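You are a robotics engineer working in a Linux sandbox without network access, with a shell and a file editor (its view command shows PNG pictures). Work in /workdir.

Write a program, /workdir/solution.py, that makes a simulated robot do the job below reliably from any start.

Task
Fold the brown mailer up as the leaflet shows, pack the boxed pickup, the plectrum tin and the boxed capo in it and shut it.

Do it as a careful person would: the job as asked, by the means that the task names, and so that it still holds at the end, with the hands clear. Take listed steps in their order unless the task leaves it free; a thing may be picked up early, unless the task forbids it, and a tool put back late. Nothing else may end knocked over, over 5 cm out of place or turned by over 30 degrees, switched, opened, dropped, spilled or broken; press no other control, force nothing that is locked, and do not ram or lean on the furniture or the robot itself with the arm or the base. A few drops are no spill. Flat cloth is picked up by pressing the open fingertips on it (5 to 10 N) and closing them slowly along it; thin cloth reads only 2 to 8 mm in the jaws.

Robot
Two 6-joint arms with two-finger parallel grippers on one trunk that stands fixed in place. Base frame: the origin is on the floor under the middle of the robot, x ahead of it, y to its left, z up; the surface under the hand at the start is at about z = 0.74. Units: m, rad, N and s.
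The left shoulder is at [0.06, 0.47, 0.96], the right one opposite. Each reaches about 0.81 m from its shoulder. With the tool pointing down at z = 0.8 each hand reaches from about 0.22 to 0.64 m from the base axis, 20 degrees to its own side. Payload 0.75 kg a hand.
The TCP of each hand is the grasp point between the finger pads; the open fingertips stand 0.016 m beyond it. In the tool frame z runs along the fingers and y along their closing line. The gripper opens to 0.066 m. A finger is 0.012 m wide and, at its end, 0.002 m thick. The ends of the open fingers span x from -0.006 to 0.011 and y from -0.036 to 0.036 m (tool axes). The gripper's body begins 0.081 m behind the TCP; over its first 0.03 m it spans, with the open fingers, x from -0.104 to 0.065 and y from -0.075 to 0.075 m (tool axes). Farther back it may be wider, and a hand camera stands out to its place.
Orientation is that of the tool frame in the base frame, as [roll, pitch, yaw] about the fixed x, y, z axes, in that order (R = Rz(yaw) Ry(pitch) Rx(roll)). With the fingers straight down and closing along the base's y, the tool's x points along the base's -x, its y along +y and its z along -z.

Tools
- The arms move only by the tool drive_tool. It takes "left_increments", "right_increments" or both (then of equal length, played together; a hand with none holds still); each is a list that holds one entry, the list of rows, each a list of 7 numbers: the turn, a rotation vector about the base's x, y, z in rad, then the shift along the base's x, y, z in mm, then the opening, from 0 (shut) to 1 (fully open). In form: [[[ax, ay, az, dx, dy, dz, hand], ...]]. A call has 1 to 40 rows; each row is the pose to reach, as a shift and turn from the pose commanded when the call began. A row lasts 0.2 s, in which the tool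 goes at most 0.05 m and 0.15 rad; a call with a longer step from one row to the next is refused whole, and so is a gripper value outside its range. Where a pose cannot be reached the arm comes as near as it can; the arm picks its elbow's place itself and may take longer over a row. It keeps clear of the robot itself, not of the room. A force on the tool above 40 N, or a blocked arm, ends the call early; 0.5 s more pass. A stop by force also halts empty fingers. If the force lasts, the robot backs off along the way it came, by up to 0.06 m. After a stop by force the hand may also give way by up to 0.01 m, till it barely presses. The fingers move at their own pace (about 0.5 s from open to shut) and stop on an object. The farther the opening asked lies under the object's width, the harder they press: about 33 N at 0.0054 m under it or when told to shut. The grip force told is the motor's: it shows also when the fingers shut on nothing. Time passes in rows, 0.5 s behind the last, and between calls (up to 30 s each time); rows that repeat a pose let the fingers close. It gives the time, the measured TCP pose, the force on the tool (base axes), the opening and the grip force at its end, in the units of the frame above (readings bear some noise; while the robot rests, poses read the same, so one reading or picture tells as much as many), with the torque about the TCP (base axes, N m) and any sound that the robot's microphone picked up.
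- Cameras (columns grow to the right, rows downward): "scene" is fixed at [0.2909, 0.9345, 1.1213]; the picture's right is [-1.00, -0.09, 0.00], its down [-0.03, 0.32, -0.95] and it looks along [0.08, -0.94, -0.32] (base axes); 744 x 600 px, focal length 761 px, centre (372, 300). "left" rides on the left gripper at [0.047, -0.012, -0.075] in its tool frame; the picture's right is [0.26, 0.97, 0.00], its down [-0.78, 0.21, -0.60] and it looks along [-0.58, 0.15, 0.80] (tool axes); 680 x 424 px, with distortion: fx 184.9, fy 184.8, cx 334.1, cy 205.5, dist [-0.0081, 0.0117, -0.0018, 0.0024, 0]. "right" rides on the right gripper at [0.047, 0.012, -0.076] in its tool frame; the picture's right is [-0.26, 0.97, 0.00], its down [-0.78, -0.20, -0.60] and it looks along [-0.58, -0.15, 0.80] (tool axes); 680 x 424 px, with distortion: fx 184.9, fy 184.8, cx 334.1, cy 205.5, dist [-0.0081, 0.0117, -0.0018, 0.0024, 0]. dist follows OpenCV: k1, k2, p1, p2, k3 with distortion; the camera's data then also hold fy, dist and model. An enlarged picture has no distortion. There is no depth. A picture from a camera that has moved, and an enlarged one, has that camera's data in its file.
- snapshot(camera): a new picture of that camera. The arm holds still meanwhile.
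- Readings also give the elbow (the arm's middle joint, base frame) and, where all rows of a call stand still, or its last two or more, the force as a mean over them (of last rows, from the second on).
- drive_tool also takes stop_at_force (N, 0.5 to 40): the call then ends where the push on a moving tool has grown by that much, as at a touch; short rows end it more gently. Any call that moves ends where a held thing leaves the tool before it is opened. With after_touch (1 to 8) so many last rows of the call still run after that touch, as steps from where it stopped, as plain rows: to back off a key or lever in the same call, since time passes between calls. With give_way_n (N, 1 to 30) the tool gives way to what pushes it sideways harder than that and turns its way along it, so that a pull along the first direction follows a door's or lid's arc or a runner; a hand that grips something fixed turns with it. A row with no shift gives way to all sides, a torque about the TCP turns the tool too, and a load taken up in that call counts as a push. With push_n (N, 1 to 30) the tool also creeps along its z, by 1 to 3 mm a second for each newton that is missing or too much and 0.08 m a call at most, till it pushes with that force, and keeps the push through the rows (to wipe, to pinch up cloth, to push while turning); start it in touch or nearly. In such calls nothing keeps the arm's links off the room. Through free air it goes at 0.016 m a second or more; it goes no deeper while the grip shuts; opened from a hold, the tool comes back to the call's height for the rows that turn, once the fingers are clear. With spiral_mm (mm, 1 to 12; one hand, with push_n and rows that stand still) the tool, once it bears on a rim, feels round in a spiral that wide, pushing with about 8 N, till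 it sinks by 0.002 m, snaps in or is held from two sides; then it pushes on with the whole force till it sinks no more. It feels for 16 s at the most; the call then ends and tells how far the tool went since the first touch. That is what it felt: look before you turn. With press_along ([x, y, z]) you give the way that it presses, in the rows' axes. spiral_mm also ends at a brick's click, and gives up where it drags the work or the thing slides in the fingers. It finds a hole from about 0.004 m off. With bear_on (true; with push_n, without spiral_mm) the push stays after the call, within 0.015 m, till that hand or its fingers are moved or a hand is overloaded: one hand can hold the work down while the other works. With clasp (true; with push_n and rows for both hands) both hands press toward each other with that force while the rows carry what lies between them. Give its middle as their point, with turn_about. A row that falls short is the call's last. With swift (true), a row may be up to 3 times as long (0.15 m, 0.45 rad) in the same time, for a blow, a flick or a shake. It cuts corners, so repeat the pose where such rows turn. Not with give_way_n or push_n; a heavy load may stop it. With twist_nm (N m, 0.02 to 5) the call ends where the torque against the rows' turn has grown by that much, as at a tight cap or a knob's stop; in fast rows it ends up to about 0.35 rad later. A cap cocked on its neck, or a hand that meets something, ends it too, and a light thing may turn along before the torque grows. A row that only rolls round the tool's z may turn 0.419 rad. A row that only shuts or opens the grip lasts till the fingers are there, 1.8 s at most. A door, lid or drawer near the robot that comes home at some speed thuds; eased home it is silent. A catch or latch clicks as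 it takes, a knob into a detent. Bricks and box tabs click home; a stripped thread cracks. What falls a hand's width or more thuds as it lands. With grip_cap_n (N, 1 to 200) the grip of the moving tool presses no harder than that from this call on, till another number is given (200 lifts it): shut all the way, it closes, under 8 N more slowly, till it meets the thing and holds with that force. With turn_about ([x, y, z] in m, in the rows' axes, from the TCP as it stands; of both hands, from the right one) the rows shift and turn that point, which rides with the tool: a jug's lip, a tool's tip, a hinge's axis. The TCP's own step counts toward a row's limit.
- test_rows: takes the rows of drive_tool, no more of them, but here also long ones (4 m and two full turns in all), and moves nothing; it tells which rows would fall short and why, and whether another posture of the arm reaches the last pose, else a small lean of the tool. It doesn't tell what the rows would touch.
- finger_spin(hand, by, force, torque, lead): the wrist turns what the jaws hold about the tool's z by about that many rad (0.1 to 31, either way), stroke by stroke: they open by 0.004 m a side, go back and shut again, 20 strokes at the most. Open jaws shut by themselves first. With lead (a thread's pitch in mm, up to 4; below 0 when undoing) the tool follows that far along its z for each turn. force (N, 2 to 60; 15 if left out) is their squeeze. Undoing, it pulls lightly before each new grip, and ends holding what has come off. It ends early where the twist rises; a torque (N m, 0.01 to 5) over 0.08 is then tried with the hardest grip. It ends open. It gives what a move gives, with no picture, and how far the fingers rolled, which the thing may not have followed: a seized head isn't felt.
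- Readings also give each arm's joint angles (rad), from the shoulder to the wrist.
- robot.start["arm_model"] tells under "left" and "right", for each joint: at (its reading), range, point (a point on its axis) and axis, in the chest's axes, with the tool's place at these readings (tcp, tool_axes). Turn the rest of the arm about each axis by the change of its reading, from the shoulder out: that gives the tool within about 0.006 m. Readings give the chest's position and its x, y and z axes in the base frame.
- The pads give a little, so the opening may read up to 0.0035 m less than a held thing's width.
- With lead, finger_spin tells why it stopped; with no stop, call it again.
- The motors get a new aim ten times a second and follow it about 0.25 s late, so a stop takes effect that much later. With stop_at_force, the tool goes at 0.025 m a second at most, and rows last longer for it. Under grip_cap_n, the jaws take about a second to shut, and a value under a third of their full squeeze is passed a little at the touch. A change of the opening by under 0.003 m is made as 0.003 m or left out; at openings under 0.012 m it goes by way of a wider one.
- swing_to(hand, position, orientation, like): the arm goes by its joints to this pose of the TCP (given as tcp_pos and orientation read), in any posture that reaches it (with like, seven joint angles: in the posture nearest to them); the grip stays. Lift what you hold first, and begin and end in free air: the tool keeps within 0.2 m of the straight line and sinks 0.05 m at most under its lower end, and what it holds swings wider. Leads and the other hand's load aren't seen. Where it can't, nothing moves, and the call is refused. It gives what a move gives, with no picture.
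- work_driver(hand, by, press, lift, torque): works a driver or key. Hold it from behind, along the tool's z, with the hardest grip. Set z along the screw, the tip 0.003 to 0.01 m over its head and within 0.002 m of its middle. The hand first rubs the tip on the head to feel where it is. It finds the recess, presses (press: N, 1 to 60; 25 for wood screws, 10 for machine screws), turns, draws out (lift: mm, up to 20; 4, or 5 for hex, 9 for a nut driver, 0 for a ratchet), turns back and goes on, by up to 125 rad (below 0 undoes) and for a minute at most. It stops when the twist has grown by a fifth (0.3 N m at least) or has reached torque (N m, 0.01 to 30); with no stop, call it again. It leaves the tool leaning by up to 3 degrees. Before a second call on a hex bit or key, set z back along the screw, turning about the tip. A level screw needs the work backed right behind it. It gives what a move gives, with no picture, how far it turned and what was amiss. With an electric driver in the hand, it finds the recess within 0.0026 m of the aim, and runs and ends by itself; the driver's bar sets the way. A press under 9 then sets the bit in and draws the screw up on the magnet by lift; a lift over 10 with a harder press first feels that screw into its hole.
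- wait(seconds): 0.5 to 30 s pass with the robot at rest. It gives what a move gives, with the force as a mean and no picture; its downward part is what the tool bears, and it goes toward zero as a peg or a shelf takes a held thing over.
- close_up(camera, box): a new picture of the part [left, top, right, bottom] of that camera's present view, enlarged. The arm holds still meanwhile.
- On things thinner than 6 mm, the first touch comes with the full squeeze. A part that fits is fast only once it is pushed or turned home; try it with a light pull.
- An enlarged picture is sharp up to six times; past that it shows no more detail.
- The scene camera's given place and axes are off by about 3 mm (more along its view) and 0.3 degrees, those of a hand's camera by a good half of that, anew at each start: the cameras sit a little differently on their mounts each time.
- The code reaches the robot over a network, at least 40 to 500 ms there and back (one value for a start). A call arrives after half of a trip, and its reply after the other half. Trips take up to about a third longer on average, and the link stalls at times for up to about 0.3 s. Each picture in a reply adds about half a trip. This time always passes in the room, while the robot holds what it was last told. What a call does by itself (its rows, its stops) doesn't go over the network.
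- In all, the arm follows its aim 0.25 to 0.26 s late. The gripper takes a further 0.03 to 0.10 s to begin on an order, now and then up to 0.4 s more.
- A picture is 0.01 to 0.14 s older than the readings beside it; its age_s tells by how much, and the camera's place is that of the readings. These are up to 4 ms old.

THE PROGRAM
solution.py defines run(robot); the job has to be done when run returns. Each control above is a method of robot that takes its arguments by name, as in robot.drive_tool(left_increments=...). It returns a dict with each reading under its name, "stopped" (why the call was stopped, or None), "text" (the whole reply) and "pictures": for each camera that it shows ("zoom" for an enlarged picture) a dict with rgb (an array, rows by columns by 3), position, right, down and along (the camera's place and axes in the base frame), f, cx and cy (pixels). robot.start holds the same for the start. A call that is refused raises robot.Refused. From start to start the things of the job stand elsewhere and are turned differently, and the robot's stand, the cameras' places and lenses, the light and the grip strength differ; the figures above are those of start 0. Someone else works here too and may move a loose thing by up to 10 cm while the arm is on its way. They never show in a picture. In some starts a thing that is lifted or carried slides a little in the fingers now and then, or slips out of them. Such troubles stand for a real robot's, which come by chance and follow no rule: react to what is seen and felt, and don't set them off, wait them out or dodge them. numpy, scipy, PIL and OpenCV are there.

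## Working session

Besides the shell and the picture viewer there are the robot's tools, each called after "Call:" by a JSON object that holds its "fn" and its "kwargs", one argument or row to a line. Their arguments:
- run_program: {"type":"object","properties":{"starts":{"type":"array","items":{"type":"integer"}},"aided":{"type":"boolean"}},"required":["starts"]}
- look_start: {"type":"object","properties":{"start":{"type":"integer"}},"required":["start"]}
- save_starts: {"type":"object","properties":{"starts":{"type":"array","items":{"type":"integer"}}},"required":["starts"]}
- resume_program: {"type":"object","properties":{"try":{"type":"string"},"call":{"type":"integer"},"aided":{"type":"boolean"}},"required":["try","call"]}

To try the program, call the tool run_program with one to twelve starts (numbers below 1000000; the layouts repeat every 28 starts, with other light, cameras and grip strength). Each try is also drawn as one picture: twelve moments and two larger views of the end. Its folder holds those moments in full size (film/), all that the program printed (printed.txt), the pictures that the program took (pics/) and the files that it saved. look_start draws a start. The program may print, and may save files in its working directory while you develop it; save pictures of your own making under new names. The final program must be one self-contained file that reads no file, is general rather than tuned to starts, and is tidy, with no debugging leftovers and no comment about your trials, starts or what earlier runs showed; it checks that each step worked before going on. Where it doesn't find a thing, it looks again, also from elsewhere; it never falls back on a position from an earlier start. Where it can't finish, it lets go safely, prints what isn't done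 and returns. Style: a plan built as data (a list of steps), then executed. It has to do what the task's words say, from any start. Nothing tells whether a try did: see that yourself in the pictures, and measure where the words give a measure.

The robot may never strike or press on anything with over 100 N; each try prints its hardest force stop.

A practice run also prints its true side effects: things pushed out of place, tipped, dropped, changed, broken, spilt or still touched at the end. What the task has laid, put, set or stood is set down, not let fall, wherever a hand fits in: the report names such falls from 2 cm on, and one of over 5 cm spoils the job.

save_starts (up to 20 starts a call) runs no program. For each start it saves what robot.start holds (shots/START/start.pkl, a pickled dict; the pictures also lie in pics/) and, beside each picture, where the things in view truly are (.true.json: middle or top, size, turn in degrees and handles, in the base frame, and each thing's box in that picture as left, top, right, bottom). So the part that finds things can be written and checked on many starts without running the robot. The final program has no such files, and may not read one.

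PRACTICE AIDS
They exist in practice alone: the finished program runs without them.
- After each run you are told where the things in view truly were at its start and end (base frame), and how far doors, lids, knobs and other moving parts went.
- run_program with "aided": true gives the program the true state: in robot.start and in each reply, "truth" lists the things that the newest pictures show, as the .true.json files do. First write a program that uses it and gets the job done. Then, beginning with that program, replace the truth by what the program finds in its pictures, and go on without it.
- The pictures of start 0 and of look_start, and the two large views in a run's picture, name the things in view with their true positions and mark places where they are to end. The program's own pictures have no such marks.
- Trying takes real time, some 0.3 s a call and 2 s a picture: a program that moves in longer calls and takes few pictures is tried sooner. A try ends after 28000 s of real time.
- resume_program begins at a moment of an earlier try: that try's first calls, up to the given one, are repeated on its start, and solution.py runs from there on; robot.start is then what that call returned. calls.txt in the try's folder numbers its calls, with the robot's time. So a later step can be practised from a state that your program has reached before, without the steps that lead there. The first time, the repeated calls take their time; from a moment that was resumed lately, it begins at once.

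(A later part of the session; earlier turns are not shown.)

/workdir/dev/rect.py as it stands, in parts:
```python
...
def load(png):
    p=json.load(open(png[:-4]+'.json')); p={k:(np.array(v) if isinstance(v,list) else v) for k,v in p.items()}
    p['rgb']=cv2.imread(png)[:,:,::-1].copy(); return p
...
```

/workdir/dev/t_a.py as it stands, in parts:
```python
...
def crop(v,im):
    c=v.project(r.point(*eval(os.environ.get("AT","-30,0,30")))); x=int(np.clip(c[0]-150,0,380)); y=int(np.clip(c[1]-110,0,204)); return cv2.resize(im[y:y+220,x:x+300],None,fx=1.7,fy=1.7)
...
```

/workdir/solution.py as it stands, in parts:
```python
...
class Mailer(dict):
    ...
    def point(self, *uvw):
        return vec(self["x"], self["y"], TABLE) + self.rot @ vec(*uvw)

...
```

```bash
cd /workdir; cmp solution.py dev/final_091.py && cmp solution.py runs/091_start106/solution.py && echo same
python3 - <<'E'
from PIL import Image, ImageDraw
o=Image.new('RGB',(2000,1200))
for i,s in enumerate(range(106,118)):
    im=Image.open('runs/091_start%d/film.png'%s).convert('RGB').crop((70,600,570,1000)); im=im.point(lambda v:int(255*(v/255)**.75))
    ImageDraw.Draw(im).text((6,6),str(s),fill=(255,255,0)); o.paste(im,(500*(i%4),400*(i//4)))
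o.save('pics/end091.png')
E
for s in 106 112; do ls runs/091_start$s/film | tr '\n' ' '; echo; ls runs/091_start$s/pics/*.png | sed 's/.*\///; s/.png//' | tail -62 | tr '\n' ' '; echo; done
```

```text
same
00_0s.png 01_67s.png 02_121s.png 03_207s.png 04_335s.png 05_481s.png 06_757s.png 07_993s.png 08_1224s.png 09_1518s.png 10_1780s.png 11_2203s.png 
455_left 458_right 461_right 465_right 470_right 474_right 476_right 478_right 482_right 484_right 487_right 489_right 493_right 498_right 502_right 504_right 506_right 510_right 512_right 515_right 517_right 521_right 526_right 530_right 532_right 535_right 538_right 540_right 544_left 549_right 551_right 553_right 557_right 566_right 568_right 571_left 574_left 579_right 581_right 585_right 588_right 596_right 598_right 601_left 605_left 609_right 630_left 632_left 634_left 638_left 641_right 647_right 649_right 652_left 656_right 660_left 666_left 668_left 670_left 674_right 677_right 679_right 
00_0s.png 01_63s.png 02_129s.png 03_204s.png 04_332s.png 05_530s.png 06_825s.png 07_1089s.png 08_1352s.png 09_1586s.png 10_1962s.png 11_2343s.png 
495_right 497_right 501_right 503_right 507_right 515_left 517_left 520_right 523_right 525_right 529_right 531_right 535_right 539_right 543_right 545_right 547_right 550_right 552_right 556_right 558_right 562_right 567_right 571_right 573_right 575_right 578_right 580_right 585_left 590_right 592_right 594_right 598_right 607_right 610_right 613_left 617_left 622_right 624_right 626_right 630_right 639_right 642_left 644_left 648_left 651_right 672_left 674_left 678_right 682_left 684_right 688_right 691_left 693_left 697_right 701_left 707_left 710_left 713_left 717_right 720_right 722_right 
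```

View /workdir/pics/end091.png

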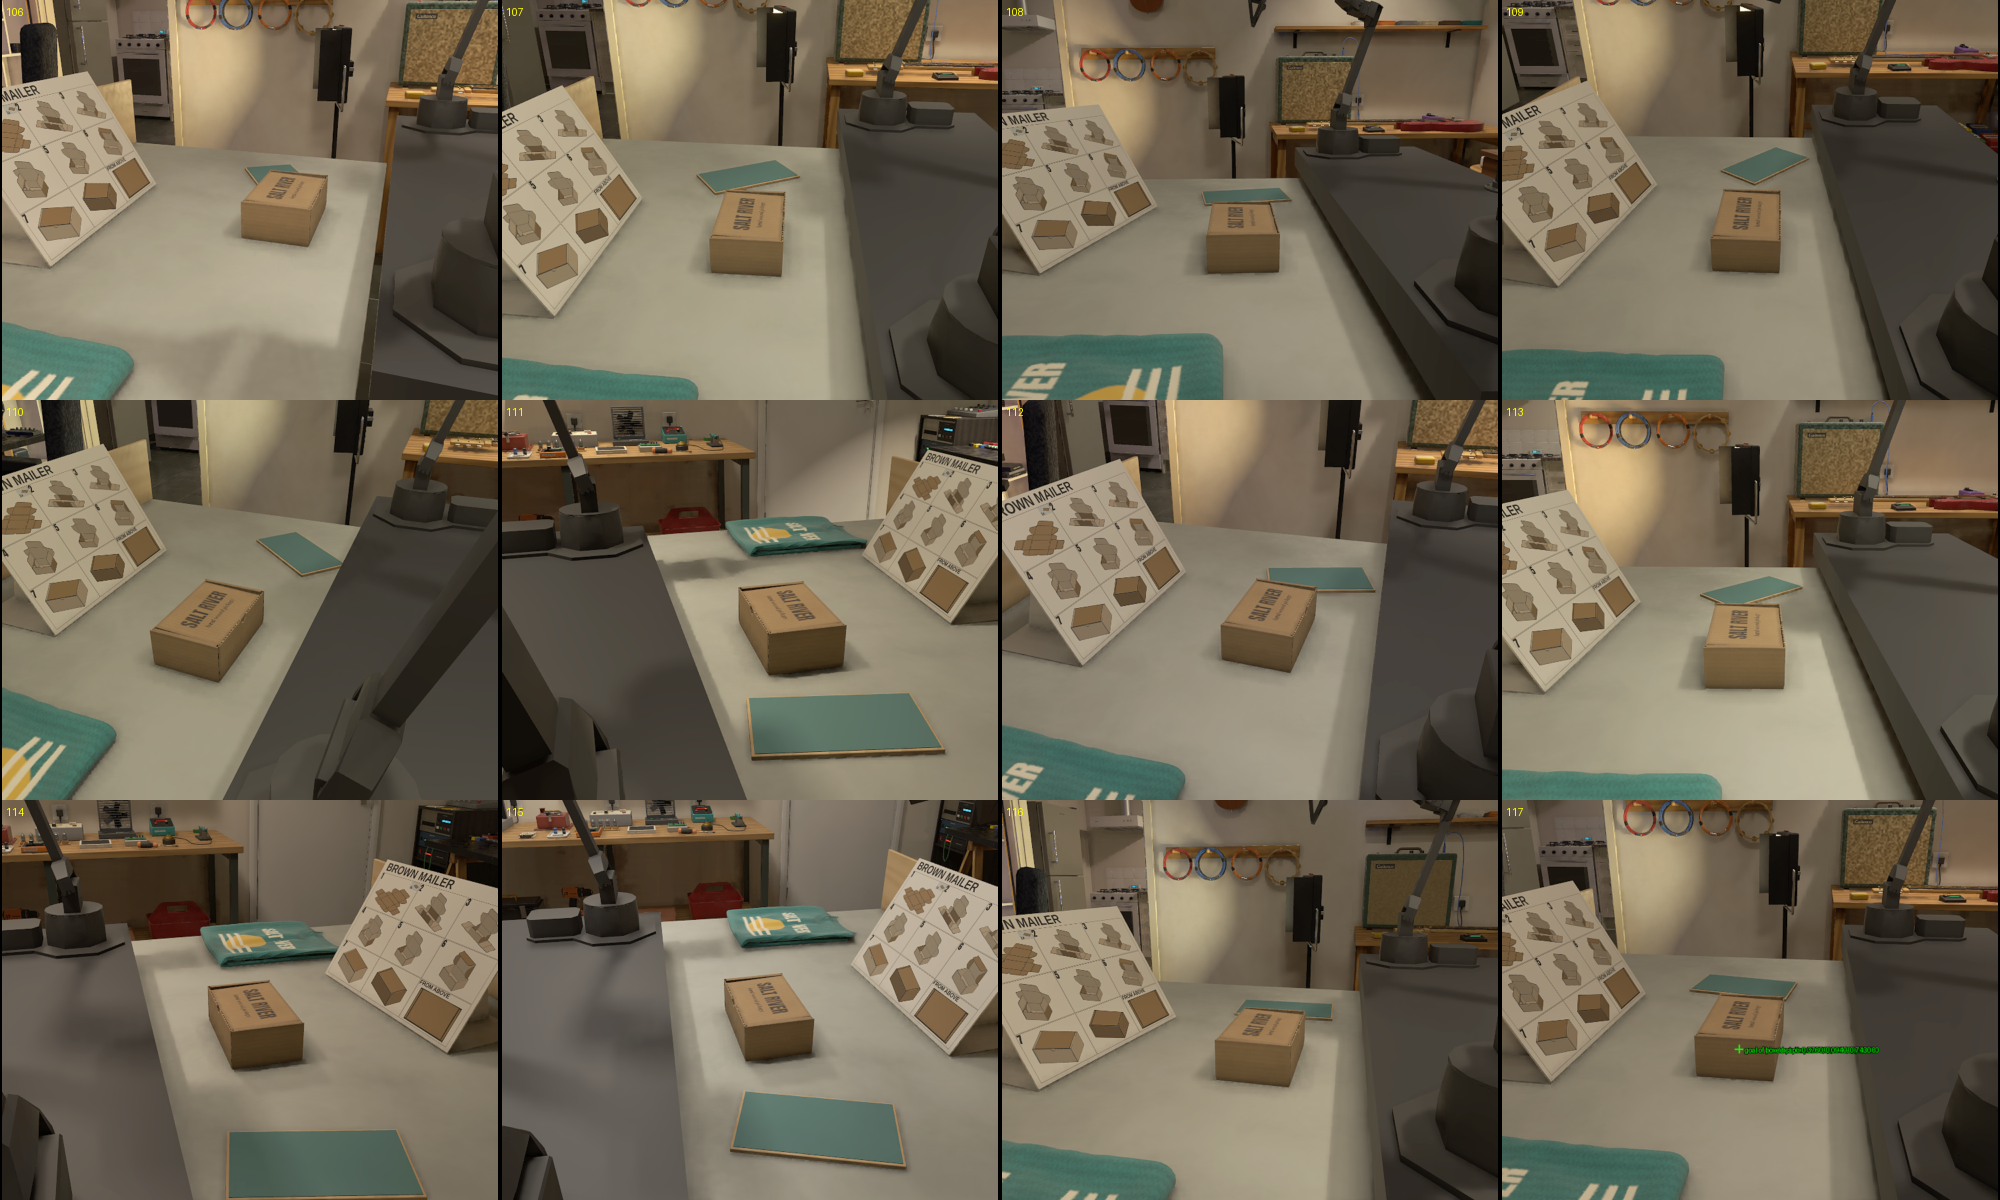

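```bash
cd /workdir; python3 - <<'E'
import glob,cv2,numpy as np,json
ims=[]
for s in range(106,118):
    F=sorted(glob.glob('runs/091_start%d/pics/*_*.png'%s),key=lambda f:int(f.split('/')[-1].split('_')[0]))
    F=[f for f in F if 'scene' not in f]; hand=''.join(f.split('_')[-1][0] for f in F)
    end=max(i for i in range(8,len(F)) if hand[i]=='l' and hand[i-8:i]=='r'*8)
    best=None
    for f in F[end-2:end]:
        j=json.load(open(f[:-4]+'.json')); im=cv2.imread(f)
        d=np.array([.345,.010,.76])-j['position']; z=d@j['along']
        x,y=j['cx']+j['f']*(d@j['right'])/z, j['cy']+j['f']*(d@j['down'])/z
        score=-d[2]/np.linalg.norm(d)
        if best is None or score>best[0]: best=(score,im,x,y,f,j['f']*.13/z)
    _,im,x,y,f,h=best; h=int(max(h,80))
    im=cv2.getRectSubPix(im,(2*h,2*h),(float(x),float(y))); im=cv2.resize((255*(im/255.)**.7).astype(np.uint8),(400,400),interpolation=cv2.INTER_CUBIC)
    cv2.putText(im,'%d %s'%(s,f.split('/')[-1][:-4]),(4,18),0,.6,(0,255,255),2); ims.append(im)
cv2.imwrite('pics/in091.png',np.vstack([np.hstack(ims[i:i+4]) for i in (0,4,8)]))
E
```

```text
(no output)
```

View /workdir/pics/in091.png

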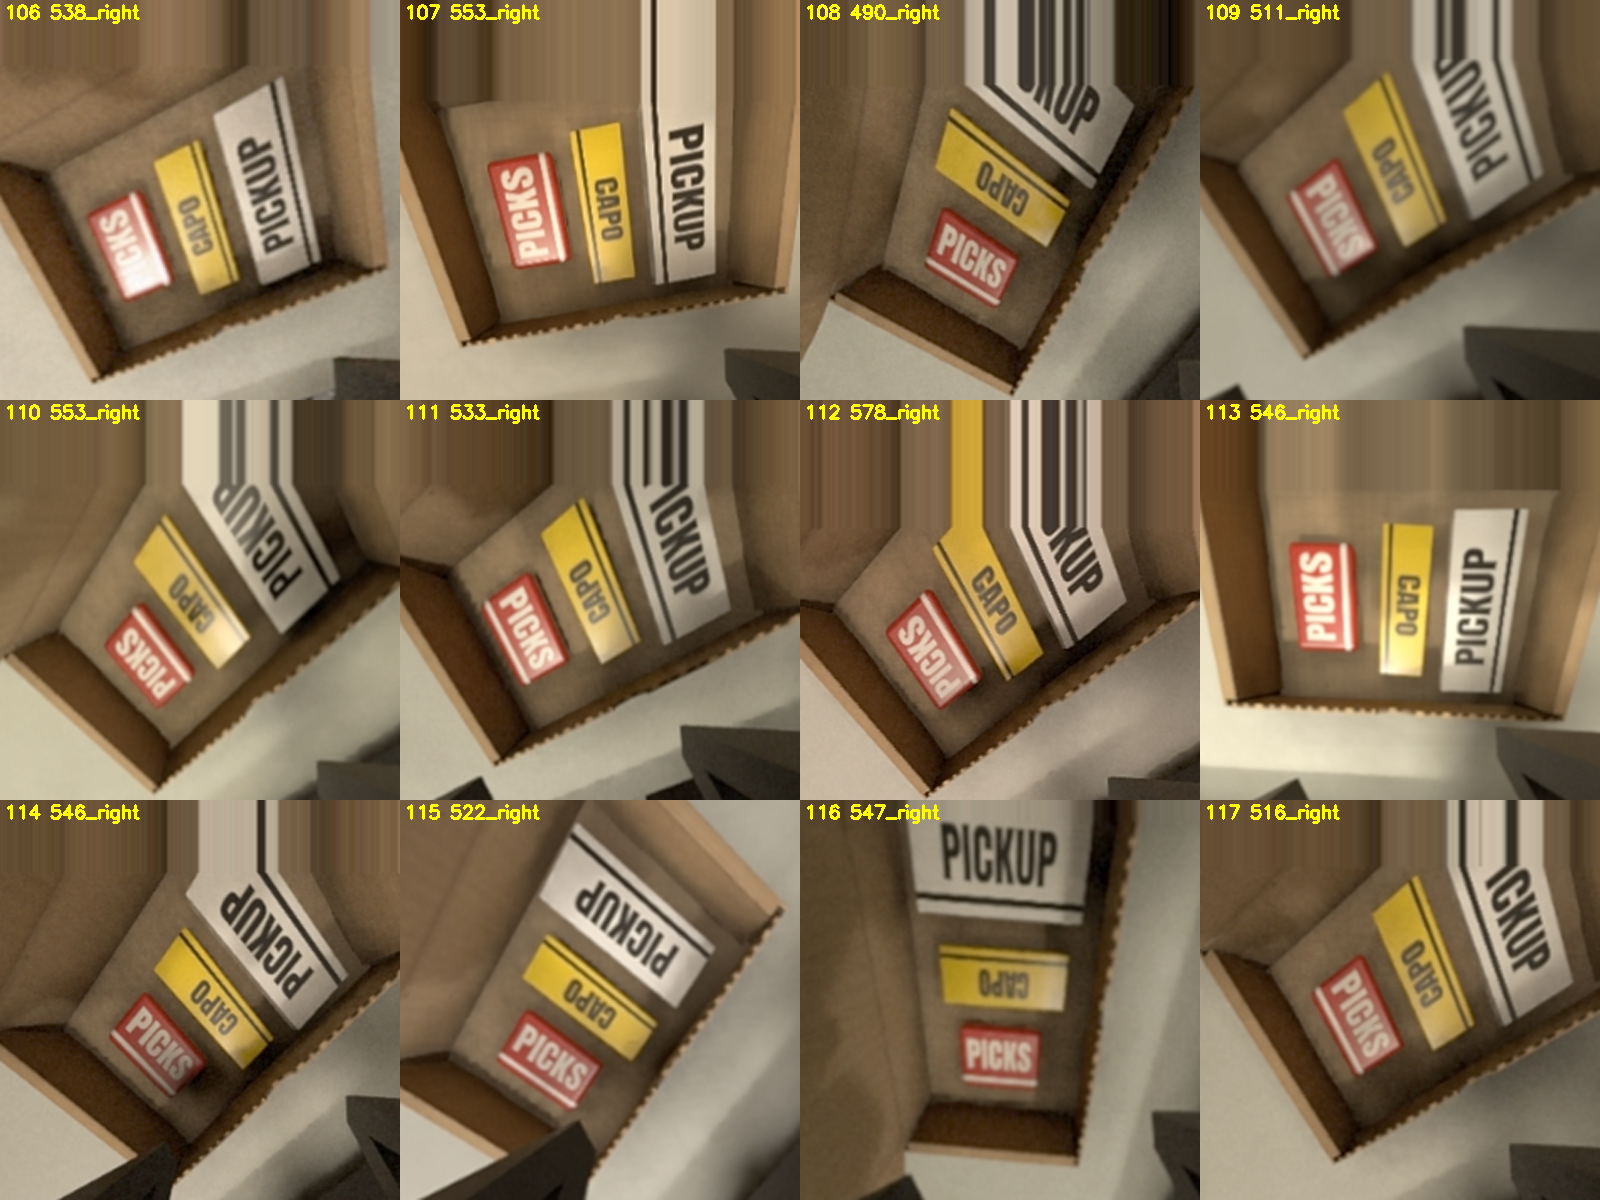

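```bash
cd /workdir; for s in $(seq 106 117); do cmp -s solution.py runs/091_start$s/solution.py || echo "differs $s"; done; wc -l solution.py; sed -n 1,32p solution.py; echo ---; grep -n -i -E "open\(|pickle|truth|json|imread|imwrite|\.load|/workdir|sleep|TODO|debug|trial|start [0-9]|run [0-9]" solution.py; echo ---; grep -n "print(" solution.py; python3 -c "import solution; print(callable(solution.run))"
```

```text
2560 solution.py
"""Fold the brown mailer, pack the pickup, the tin and the capo, and shut it.

Lengths are in millimetres, forces in newtons, and angles in degrees except those of joints.
The mailer's own axes are u (towards the lid), v (to the left) and w (up from the table).
"""
import copy
import itertools
import re
from collections import Counter, namedtuple
from contextlib import suppress

import cv2
import numpy as np
from scipy.ndimage import uniform_filter
from scipy.spatial.distance import cdist
from scipy.spatial.transform import Rotation

TABLE = 740.0
SIDES = {"left": 1, "right": -1}
OTHER = {"left": "right", "right": "left"}
UP = np.array([0.0, 0.0, 1.0])


class Failed(Exception):
    """A step could not be carried out."""


class Cramped(Failed):
    """A hand has no room for what it is to do."""


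# ------------------------------------------------------------------ geometry
---
---
2549:            print(f"{step.title}: {trouble}")
2560:    print("Not done: " + "; ".join(undone) if undone else "The mailer is folded, packed and shut.")
True
```

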